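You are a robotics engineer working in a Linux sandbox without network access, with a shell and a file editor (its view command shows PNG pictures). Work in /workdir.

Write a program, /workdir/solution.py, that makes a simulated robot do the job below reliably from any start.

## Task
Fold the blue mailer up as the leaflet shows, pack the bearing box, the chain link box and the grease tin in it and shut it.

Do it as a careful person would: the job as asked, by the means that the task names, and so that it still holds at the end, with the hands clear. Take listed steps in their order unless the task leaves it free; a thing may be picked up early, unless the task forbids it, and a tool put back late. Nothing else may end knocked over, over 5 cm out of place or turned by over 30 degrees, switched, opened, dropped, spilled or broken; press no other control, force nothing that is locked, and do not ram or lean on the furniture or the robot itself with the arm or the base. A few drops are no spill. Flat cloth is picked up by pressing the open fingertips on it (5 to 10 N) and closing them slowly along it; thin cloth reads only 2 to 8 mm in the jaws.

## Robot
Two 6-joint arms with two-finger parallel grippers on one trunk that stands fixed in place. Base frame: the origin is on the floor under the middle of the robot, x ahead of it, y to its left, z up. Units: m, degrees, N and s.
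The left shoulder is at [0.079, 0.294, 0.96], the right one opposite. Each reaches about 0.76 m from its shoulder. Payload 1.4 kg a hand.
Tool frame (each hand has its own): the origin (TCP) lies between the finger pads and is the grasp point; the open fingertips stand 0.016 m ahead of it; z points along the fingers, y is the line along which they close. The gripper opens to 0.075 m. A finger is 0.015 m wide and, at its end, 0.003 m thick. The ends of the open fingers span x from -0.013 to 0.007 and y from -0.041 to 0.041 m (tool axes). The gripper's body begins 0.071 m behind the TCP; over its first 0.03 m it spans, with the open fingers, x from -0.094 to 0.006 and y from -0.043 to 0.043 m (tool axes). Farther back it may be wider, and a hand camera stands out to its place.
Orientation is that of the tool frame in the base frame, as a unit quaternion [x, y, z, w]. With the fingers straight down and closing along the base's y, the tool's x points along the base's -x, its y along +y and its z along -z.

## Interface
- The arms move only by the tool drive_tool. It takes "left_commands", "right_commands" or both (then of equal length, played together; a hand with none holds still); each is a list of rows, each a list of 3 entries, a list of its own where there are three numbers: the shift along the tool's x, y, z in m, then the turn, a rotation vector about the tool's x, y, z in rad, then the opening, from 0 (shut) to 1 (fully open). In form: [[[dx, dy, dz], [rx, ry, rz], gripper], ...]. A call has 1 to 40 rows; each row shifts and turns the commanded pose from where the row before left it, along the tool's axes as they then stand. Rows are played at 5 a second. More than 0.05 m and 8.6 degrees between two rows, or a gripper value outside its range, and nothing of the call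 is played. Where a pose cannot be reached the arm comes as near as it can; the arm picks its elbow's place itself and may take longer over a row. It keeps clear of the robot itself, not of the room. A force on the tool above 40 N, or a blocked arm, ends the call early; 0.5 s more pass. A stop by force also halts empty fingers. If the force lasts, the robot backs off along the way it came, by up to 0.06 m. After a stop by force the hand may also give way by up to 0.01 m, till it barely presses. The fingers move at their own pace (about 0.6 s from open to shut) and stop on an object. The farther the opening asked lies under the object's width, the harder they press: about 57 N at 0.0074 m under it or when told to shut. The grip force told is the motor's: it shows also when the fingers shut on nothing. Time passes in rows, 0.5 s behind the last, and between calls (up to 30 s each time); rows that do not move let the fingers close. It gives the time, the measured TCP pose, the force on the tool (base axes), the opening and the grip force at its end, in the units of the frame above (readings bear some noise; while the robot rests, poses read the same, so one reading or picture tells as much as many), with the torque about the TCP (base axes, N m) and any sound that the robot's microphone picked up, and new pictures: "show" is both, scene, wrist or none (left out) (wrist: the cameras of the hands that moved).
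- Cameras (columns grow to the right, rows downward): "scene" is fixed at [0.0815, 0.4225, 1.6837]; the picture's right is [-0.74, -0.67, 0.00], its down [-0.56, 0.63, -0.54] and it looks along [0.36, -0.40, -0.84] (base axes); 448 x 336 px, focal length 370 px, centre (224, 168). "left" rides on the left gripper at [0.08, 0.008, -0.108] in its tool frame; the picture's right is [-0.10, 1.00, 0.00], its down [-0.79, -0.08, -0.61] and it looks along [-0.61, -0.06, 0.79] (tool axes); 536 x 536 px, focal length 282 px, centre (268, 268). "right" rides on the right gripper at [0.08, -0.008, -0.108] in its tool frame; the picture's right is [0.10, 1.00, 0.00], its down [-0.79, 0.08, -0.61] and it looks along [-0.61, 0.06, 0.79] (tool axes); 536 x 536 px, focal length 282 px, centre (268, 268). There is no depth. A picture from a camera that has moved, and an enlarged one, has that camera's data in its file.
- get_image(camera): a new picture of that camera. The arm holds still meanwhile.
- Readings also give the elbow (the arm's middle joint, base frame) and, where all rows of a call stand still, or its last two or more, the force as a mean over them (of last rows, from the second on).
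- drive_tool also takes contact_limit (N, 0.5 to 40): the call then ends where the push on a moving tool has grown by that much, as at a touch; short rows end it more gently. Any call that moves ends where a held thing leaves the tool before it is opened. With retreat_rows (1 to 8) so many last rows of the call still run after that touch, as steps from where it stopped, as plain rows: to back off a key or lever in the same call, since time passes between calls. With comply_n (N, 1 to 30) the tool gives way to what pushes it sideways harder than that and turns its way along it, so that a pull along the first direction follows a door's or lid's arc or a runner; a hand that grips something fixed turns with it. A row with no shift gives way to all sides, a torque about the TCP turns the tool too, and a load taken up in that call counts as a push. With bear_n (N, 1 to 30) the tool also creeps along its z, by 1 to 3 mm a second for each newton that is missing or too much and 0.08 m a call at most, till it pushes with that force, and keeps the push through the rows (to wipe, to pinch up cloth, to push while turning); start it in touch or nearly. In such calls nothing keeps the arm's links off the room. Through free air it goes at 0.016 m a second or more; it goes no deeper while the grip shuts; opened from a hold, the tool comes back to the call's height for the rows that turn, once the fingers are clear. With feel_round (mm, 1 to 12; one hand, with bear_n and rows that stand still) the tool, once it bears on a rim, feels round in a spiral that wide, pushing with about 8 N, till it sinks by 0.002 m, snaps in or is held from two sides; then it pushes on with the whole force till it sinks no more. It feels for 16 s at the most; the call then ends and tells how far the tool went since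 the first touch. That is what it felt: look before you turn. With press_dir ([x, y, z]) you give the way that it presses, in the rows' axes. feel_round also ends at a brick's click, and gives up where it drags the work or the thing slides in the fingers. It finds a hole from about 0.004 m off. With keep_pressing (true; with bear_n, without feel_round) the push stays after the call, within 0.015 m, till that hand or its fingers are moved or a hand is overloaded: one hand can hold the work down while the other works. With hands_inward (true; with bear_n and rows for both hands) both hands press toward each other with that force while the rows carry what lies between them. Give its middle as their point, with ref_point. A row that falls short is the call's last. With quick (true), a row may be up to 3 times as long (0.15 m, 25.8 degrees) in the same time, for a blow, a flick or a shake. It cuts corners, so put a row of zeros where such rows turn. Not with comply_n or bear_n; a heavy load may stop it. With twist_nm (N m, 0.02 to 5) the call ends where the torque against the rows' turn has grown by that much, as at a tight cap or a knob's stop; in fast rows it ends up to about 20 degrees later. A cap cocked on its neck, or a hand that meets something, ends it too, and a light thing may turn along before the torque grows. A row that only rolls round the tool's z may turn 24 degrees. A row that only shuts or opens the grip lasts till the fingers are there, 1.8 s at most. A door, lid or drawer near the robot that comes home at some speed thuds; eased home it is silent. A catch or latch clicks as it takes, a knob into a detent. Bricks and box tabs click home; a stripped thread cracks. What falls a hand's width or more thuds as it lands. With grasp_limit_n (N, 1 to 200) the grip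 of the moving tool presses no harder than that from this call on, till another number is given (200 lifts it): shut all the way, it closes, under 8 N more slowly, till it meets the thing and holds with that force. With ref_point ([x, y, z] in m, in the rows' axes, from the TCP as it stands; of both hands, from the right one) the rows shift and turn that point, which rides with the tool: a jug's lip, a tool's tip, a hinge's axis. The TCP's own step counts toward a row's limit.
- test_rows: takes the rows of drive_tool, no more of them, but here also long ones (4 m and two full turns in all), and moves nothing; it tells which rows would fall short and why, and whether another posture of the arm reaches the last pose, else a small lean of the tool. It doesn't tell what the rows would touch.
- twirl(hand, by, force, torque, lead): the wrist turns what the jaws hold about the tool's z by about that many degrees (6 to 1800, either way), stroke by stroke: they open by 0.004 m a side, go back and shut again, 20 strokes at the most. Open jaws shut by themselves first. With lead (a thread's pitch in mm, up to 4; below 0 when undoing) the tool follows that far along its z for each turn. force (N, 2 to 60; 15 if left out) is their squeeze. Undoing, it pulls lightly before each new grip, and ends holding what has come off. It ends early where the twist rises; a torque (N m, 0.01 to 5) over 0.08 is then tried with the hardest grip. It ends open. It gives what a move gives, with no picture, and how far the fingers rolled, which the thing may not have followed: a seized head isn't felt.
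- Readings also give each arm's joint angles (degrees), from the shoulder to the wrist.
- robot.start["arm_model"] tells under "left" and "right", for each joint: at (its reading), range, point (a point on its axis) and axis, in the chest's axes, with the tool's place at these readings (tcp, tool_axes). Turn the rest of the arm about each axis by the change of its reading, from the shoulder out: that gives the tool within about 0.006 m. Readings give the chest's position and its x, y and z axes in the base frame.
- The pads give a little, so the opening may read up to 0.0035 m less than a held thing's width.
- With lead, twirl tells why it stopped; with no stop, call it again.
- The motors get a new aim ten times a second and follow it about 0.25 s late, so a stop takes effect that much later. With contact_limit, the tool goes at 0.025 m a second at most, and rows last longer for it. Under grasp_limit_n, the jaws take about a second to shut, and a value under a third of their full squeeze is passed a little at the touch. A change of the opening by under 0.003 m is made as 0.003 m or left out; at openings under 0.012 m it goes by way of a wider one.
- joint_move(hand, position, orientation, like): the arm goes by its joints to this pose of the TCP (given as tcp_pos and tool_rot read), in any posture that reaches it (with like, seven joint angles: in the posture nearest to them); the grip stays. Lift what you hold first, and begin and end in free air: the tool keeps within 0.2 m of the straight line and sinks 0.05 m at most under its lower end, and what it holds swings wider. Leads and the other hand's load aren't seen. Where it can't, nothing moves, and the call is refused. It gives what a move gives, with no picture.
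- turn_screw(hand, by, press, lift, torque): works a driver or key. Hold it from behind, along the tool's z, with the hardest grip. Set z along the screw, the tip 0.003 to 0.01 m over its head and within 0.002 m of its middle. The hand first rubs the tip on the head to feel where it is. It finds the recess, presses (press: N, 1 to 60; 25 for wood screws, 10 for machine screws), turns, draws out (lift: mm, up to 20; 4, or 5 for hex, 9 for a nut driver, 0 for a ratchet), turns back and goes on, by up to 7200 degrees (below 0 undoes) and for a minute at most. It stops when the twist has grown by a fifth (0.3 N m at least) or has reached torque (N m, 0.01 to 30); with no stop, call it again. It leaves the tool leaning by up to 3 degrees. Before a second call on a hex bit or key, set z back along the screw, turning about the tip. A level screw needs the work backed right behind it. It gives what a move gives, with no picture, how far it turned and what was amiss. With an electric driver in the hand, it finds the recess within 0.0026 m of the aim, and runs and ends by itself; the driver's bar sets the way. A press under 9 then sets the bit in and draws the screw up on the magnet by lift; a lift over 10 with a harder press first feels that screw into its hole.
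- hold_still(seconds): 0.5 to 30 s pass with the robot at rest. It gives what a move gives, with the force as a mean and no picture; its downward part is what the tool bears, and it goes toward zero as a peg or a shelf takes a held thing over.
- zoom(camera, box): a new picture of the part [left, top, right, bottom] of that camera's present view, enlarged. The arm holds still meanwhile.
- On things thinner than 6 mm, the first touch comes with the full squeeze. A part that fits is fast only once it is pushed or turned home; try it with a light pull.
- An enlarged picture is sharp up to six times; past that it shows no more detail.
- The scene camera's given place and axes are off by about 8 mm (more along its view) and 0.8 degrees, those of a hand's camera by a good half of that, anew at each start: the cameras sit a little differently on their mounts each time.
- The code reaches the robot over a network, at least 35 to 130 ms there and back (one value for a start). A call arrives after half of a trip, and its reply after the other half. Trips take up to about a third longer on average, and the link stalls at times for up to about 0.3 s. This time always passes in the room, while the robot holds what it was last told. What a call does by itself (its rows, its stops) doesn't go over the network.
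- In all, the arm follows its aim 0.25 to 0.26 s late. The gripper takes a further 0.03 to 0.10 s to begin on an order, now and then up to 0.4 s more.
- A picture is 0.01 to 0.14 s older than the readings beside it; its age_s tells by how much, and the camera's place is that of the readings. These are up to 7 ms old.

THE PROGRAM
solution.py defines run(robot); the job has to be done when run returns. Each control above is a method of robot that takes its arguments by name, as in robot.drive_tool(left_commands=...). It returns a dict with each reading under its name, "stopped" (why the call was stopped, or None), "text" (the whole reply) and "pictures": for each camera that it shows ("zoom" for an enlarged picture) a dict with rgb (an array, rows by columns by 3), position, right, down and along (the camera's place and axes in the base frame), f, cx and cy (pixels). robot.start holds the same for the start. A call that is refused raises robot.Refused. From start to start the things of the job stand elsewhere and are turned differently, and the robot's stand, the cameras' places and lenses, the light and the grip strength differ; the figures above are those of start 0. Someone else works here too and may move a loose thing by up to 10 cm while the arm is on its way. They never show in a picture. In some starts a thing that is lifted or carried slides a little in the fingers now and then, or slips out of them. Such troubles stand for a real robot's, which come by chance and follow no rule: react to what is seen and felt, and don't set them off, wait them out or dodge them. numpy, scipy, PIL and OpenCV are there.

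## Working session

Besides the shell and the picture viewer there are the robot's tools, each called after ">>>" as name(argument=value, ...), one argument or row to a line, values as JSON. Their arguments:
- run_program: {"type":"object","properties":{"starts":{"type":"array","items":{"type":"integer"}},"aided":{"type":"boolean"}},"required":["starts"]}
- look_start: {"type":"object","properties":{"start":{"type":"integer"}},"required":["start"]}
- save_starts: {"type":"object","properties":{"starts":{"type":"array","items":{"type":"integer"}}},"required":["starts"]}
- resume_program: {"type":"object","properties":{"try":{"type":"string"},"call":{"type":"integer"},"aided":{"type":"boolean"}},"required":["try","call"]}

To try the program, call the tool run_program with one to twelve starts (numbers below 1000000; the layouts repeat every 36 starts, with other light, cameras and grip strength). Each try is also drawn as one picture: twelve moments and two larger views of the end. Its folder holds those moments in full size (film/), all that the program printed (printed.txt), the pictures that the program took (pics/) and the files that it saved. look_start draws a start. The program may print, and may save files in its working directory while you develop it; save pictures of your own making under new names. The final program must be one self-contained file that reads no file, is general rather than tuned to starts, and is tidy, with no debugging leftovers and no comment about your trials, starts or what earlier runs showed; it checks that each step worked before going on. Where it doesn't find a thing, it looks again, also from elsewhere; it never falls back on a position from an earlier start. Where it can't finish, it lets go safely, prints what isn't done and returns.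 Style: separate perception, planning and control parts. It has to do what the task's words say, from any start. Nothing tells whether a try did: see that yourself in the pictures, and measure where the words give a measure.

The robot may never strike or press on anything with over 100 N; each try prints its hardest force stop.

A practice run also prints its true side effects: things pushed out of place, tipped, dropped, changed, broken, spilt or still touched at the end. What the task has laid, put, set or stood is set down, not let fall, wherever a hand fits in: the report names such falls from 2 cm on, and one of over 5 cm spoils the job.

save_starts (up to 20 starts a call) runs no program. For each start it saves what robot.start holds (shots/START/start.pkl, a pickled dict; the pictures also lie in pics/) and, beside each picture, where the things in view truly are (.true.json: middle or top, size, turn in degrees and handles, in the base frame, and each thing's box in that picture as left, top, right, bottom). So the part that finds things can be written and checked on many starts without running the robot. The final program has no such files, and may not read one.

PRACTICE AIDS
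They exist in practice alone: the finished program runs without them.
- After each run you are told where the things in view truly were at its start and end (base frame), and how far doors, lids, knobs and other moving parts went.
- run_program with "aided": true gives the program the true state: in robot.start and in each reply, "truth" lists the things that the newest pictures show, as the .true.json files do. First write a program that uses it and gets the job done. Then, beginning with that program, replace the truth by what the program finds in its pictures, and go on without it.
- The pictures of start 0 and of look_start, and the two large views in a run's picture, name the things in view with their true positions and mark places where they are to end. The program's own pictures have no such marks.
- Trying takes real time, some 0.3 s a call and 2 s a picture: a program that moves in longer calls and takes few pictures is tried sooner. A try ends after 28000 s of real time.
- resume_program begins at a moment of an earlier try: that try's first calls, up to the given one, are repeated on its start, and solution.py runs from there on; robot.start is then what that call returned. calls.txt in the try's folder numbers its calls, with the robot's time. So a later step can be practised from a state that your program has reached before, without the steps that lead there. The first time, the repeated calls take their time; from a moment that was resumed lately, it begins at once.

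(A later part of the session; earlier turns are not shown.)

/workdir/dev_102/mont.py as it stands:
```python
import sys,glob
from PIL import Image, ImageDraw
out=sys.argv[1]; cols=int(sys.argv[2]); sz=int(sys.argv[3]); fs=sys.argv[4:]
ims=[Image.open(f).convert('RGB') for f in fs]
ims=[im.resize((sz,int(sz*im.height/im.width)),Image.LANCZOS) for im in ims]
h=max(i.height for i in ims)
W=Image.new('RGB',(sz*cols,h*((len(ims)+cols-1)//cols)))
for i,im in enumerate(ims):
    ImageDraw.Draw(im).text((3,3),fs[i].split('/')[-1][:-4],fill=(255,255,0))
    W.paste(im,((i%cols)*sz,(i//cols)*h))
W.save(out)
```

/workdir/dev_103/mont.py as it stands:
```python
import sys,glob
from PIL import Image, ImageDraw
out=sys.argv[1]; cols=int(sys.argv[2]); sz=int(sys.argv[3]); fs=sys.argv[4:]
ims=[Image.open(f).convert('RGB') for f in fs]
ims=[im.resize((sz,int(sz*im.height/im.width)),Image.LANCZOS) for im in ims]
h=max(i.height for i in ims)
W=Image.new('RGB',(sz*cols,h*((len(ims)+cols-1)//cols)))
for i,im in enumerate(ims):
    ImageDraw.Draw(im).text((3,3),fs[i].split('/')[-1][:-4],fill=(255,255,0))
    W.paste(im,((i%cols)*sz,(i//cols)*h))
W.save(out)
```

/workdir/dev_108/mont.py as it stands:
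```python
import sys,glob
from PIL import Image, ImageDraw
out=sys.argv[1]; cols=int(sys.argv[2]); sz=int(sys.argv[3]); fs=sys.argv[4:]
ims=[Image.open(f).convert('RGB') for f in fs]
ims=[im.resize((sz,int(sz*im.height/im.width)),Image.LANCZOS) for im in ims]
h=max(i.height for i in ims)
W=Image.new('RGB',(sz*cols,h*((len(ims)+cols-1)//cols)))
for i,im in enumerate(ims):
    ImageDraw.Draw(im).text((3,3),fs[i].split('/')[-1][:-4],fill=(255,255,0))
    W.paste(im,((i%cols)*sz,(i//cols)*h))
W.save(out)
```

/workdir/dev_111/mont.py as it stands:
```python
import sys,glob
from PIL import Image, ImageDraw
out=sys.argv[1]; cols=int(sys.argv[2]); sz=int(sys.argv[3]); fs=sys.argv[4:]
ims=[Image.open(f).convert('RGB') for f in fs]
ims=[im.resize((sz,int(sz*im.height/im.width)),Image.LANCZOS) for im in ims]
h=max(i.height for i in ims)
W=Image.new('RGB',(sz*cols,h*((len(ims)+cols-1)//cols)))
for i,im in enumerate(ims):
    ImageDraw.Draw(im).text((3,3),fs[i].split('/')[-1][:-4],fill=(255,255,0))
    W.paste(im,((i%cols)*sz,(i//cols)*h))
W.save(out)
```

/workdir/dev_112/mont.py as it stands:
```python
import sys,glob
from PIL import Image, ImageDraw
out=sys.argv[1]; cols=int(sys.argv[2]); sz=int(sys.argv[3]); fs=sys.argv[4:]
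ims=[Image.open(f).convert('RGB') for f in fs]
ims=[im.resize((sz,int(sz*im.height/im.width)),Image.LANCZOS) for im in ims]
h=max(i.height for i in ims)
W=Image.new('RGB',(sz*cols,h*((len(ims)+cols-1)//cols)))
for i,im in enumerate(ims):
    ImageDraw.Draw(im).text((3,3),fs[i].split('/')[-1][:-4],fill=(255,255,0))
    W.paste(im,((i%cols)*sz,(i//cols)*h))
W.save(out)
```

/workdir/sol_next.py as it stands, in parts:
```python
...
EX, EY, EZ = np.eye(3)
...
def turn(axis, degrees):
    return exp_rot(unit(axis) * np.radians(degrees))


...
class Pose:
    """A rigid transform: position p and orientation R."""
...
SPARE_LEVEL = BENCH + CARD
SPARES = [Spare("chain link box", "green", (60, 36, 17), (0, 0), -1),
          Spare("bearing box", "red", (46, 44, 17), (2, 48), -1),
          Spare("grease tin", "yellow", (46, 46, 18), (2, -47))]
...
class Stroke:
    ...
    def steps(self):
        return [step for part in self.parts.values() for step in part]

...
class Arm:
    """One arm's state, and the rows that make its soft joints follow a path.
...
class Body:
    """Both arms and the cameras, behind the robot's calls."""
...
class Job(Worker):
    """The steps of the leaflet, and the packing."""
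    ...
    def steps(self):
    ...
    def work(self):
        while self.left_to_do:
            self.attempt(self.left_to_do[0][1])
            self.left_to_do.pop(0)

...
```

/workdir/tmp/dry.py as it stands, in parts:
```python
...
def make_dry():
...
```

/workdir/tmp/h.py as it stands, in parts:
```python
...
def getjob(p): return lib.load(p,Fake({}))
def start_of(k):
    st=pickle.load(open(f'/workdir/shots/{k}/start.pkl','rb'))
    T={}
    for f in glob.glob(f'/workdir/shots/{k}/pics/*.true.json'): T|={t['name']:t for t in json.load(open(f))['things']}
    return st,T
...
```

```bash
cd /workdir; cp sol_112.py solution.py; R=$(ls -d runs/*_start213 | tail -1 | sed 's/runs.//; s/_start.*//'); for s in 205 208 210 212 213; do echo "== $s"; sed -n '/STAGE s08/,$p' runs/${R}_start$s/log.txt | grep "STAGE\|  X \|FAIL\|CAP\|EXC\|^drag\|plan R lift\|roll_s \(pinch\|nip\|iron\|leave\|lower\)\|seat_s" | sed 's/ *> roll_s //; s/ err \[.*\] F \[[^]]*\]//; s/\[[0-9, ]*\]//; s/plan R lift outer.*/L/' | cut -c1-60 | tr '\n' ';' | cut -c1-1500; echo; done
```

```text
== 205
STAGE s08 raise the right side wall #391 t907;L;L;L;drag [0.382 0.261] 1 press right [ 0  -0.185 0  ] (15, 0, 0);L;L;STAGE s09 roll in the right side wall #470 t1153;lower  g35.8/1 | T 89 94 51 87 85;pinch  g8.5/44 | T 90 69 111 87 85;nip  g8.8/7 | T 90 69 111 87 86;iron  g8.5/38 | T 90 68 112 87 86;leave  g29.9/0 | T 90 70 107 87 86;FAIL right hand out of reach, approached as far as the arm c;CAP;

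== 208
STAGE s08 raise the right side wall #301 t790;L;L;L;drag [0.407 0.261] 1 press right [ 0  -0.185 0  ] (15, 0, 0);L;L;STAGE s09 roll in the right side wall #386 t1050;lower  g35.3/1 | T 90 94 46 88 85;pinch  g15.8/53 | T 90 80 86 88 85;nip  g19.5/8 | T 90 82 85 88 85;pinch  g8.6/45 | T 90 69 111 88 84;nip  g8.9/27 | T 90 71 109 88 84;  X 200 g8.6/27 c0 T 90.1 67.4 112.6;  X 12 g8.9/26 c0 T 90.3 71.3 108.8;  X 200 g8.6/29 c0 T 90.1 67.1 112.8;  X 12 g9.2/7 c0 T 90.3 71.1 109.0;iron  g9.2/8 | T 90 80 100 88 88;leave  g30.4/0 | T 90 80 100 88 88;STAGE s10 roll in the left side wall #437 t1183;

== 210
STAGE s08 raise the right side wall #293 t797;L;L;L;STAGE s09 roll in the right side wall #335 t936;lower  g37.4/1 | T 90 94 47 87 85;pinch  g8.6/47 | T 90 69 111 87 85;nip  g9.4/7 | T 90 70 110 87 85;iron  g9.4/8 | T 90 81 100 87 85;leave  g30.2/0 | T 90 80 99 88 85;STAGE s10 roll in the left side wall #373 t1040;

== 212
STAGE s08 raise the right side wall #307 t786;L;L;L;drag [0.382 0.261] 1 press right [ 0  -0.185 0  ] (15, 0, 0);L;L;L;STAGE s09 roll in the right side wall #396 t1044;lower  g33.2/2 | T 90 94 54 87 85;pinch  g8.4/53 | T 90 69 111 87 85;nip  g8.9/12 | T 90 69 111 87 85;iron  g9.5/14 | T 90 80 100 87 88;leave  g30.0/0 | T 90 80 99 87 88;STAGE s10 roll in the left side wall #451 t1174;

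== 213
STAGE s08 raise the right side wall #268 t720;L;L;STAGE s09 roll in the right side wall #296 t813;lower  g36.1/0 | T 90 97 46 88 85;pinch  g14.4/42 | T 90 74 97 88 85;nip  g18.2/9 | T 90 76 92 88 85;pinch  g8.5/55 | T 90 68 112 88 85;nip  g9.4/13 | T 90 72 108 88 85;iron  g9.2/12 | T 90 80 100 88 85;leave  g29.9/0 | T 90 80 99 88 85;STAGE s10 roll in the left side wall #337 t928;
```

```bash
cd /workdir; cmp solution.py sol_112.py && echo "solution = 112 build"; sed -n '/roll_s leave/,$p' runs/113_start205/log.txt | grep -v "see#" | cut -c1-260 | head -20; grep -n "def has_clicked" -A20 dev/g_job.py
```

```text
solution = 112 build
     > roll_s leave [90, 90, 88, 88] err [ 2 -1 -3] F [ 0  0 -1] g29.9/0 | T 90 70 107 87 86
FAIL right hand out of reach, approached as far as the arm can: row 8 (row 8: the arm would meet the robot's body; short by 0.019 m and 4.0 degrees) ['attempt', 'close_side', 'has_clicked', 'observe', 'go', 'follow', '_play']
free_hands #515
CAP
486:    def has_clicked(self, side):
487-        """Whether both tabs have been heard; if not, it looks whether the side has sprung open again."""
488-        if self.body.clicks < 2:
489-            self.rivals = [self.resting.placed(self.mailer.pose)]
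490-            self.observe(dict.fromkeys((*curled(side, 0, 0), "front", "back"), 6), mover=HANDS[side < 0])
491-        return self.body.clicks >= 2
492-
493-    def close_side(self, side):
494-        """Rolls the inner wall down till both its tabs have clicked into the floor, pushing harder each time."""
495-        outer, inner = curled(side, 0, 0)
496-        for count in until(lambda: self.body.clicks >= 2, 4, f"the tabs of the {inner} wall would not click home"):
497-            self.roll_side(side, insist=count > 0)
498-            if not self.has_clicked(side) and self.mailer.angles[outer] > 78:
499-                self.seat_side(side, min(22 + 3 * count, 28))
500-                self.has_clicked(side)
501-        self.lock_side(side)
502-
503-    def lock_side(self, side):
504-        self.locked |= curled(side, 90, 180) | dict.fromkeys(ears_of(side), 90)
505-        self.mailer, self.rivals, self.resting = self.mailer.bent({"front": 88, "back": 88} | self.locked), [], None
506-        self.observe(dict.fromkeys(ears_of(-side), 6))
```

```bash
cd /workdir/tmp; cat > t9.py <<'EOF'
from dry import *
make_dry()
plain_sunk=Arm.sunk
Arm.sunk=lambda a:0.006
name,stage=sys.argv[1],int(sys.argv[2])
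job=getjob(f'{name}/s{stage:02d}'); out=[]; lib.log=lambda *a:out.append(' '.join(map(str,a))); t=time.time()
st,T=start_of(int(name.split('start')[1])%36)
job.true={s:Pose([*T[s.name]['centre'][:2],SPARE_LEVEL],turn(EZ,T[s.name]['yaw'])) for s in SPARES if s.name in T}
job.left_to_do=job.steps()[stage:]
squeezes=iter([30,30,30,7]*99); Body.squeeze=lambda b,h:next(squeezes)
roll=Job.roll_side; Job.roll_side=lambda j,side,insist:roll(j,side,insist=True)
nips=[]; nip=Job.nip_again; Job.nip_again=lambda j,h,s,l:(nips.append(l),nip(j,h,s,l))
try: job.work(); res='ok'
except JobFailed as e: res='FAIL '+str(e)
print(name,res,'%.0fs'%(time.time()-t),'nips',nips,[o[:60] for o in out if o.startswith(('plan L roll','BODY'))][-2:],flush=True)
EOF
(timeout 150 python3 t9.py 113_start208 10 & timeout 150 python3 t9.py 113_start212 10; wait; timeout 100 python3 t9.py 113_start205 9) 2>&1 | tail -12 | cut -c1-260; cd ..; cat dev/[a-w]_*.py | cmp - sol_next.py && diff sol_112.py sol_next.py; awk 'length>130' sol_next.py | wc -l
```

```text
113_start212 ok 15s nips [200, 12, 200, 12, 200, 12, 200] ['plan L roll 1 -0.018 23 -1 m13 ', 'plan L roll 1 -0.022 20 -1 m16 ']
113_start208 ok 21s nips [200, 12, 200, 12, 200, 12, 200] ['plan L roll 1 -0.018 23 -1 m14 ', 'plan L roll 1 -0.018 23 -1 m14 ']
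113_start205 ok 26s nips [200, 12, 200, 12, 200, 12, 200, 200, 12, 200, 12, 200, 12, 200] ['plan L roll 1 -0.022 20 -1 m14 ', 'plan L roll 1 -0.022 20 -1 m14 ']
2687a2688,2689
>             if count == 3 and side < 0 and not lifted:      # the tray may leave no room for the fingers beside the edge
>                 self.place(on_bench(SIDE_PLACE, self.bench).shifted(0.024 * EY))
2699c2701,2705
<     def roll_side(self, side):
---
>     def nip_again(self, hand, stroke, limit):
>         self.play(hand, stroke, "reopen")
>         self.body.move(hand, stroke.parts["nip"], grasp_limit_n=limit)
> 
>     def roll_side(self, side, insist):
2717,2720c2723,2728
<         for _ in range(4):
<             if self.body.squeeze(hand) > 16:        # the jaws have gone too far for the wall to slide between them
<                 self.play(hand, stroke, "reopen")
<                 self.body.move(hand, stroke.parts["nip"], grasp_limit_n=200)
---
>         for limit in (200, 12) * 2 * insist:
>             if self.body.clicks < 2:                # each nip lets the wall sink a little more
>                 self.nip_again(hand, stroke, limit)
>         for limit in (200, 12) * 2:
>             if self.body.squeeze(hand) > 16:        # too hard for the wall to slide between the jaws
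>                 self.nip_again(hand, stroke, limit)
2739c2747
<             self.roll_side(side)
---
>             self.roll_side(side, insist=count > 0)
0
```

```bash
cd /workdir; cp sol_next.py solution.py; python3 -c "
import solution, re
s=open('solution.py').read()
print(callable(solution.run), len(s.splitlines()), re.findall(r'\bopen\(|truth|pickle|RuntimeError|log\(', s))"; python3 dev/mont.py tmp/ends.png 3 440 $(for s in 200 201 202 203 204 206 207 209 211; do ls runs/112_start$s/film/* | grep -i png | sort -V | tail -1; done); ls runs/112_start200/film | tr '\n' ' '
```

```text
True 2944 ['log(']
00_0s.png 01_51s.png 02_103s.png 03_162s.png 04_241s.png 05_383s.png 06_555s.png 07_812s.png 08_951s.png 09_1177s.png 10_1381s.png 11_1669s.png 
```

View /workdir/tmp/ends.png

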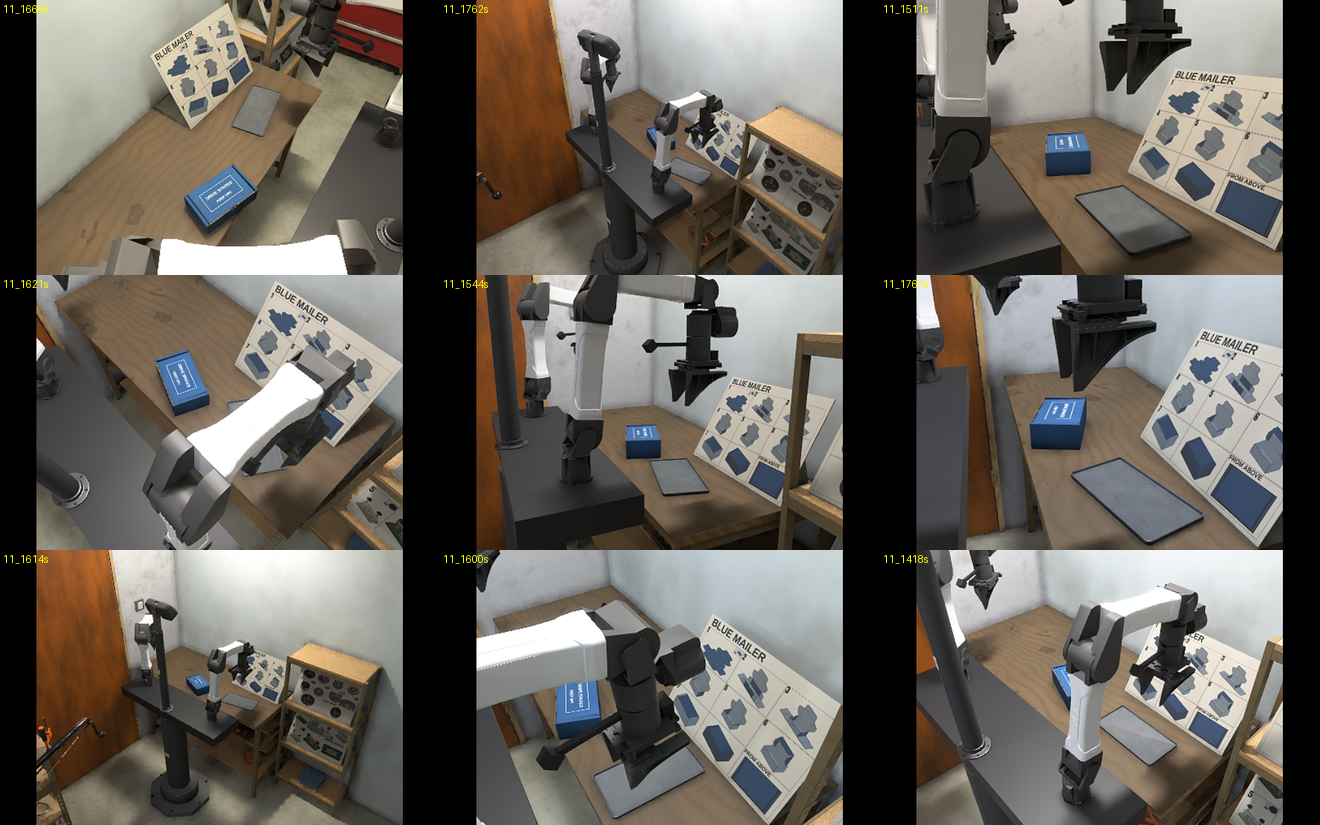

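```bash
cd /workdir; grep -n "log(" solution.py | cut -c1-140
```

```text
929:    r, g, b = np.moveaxis(np.log(view.smooth + 8), -1, 0)
```

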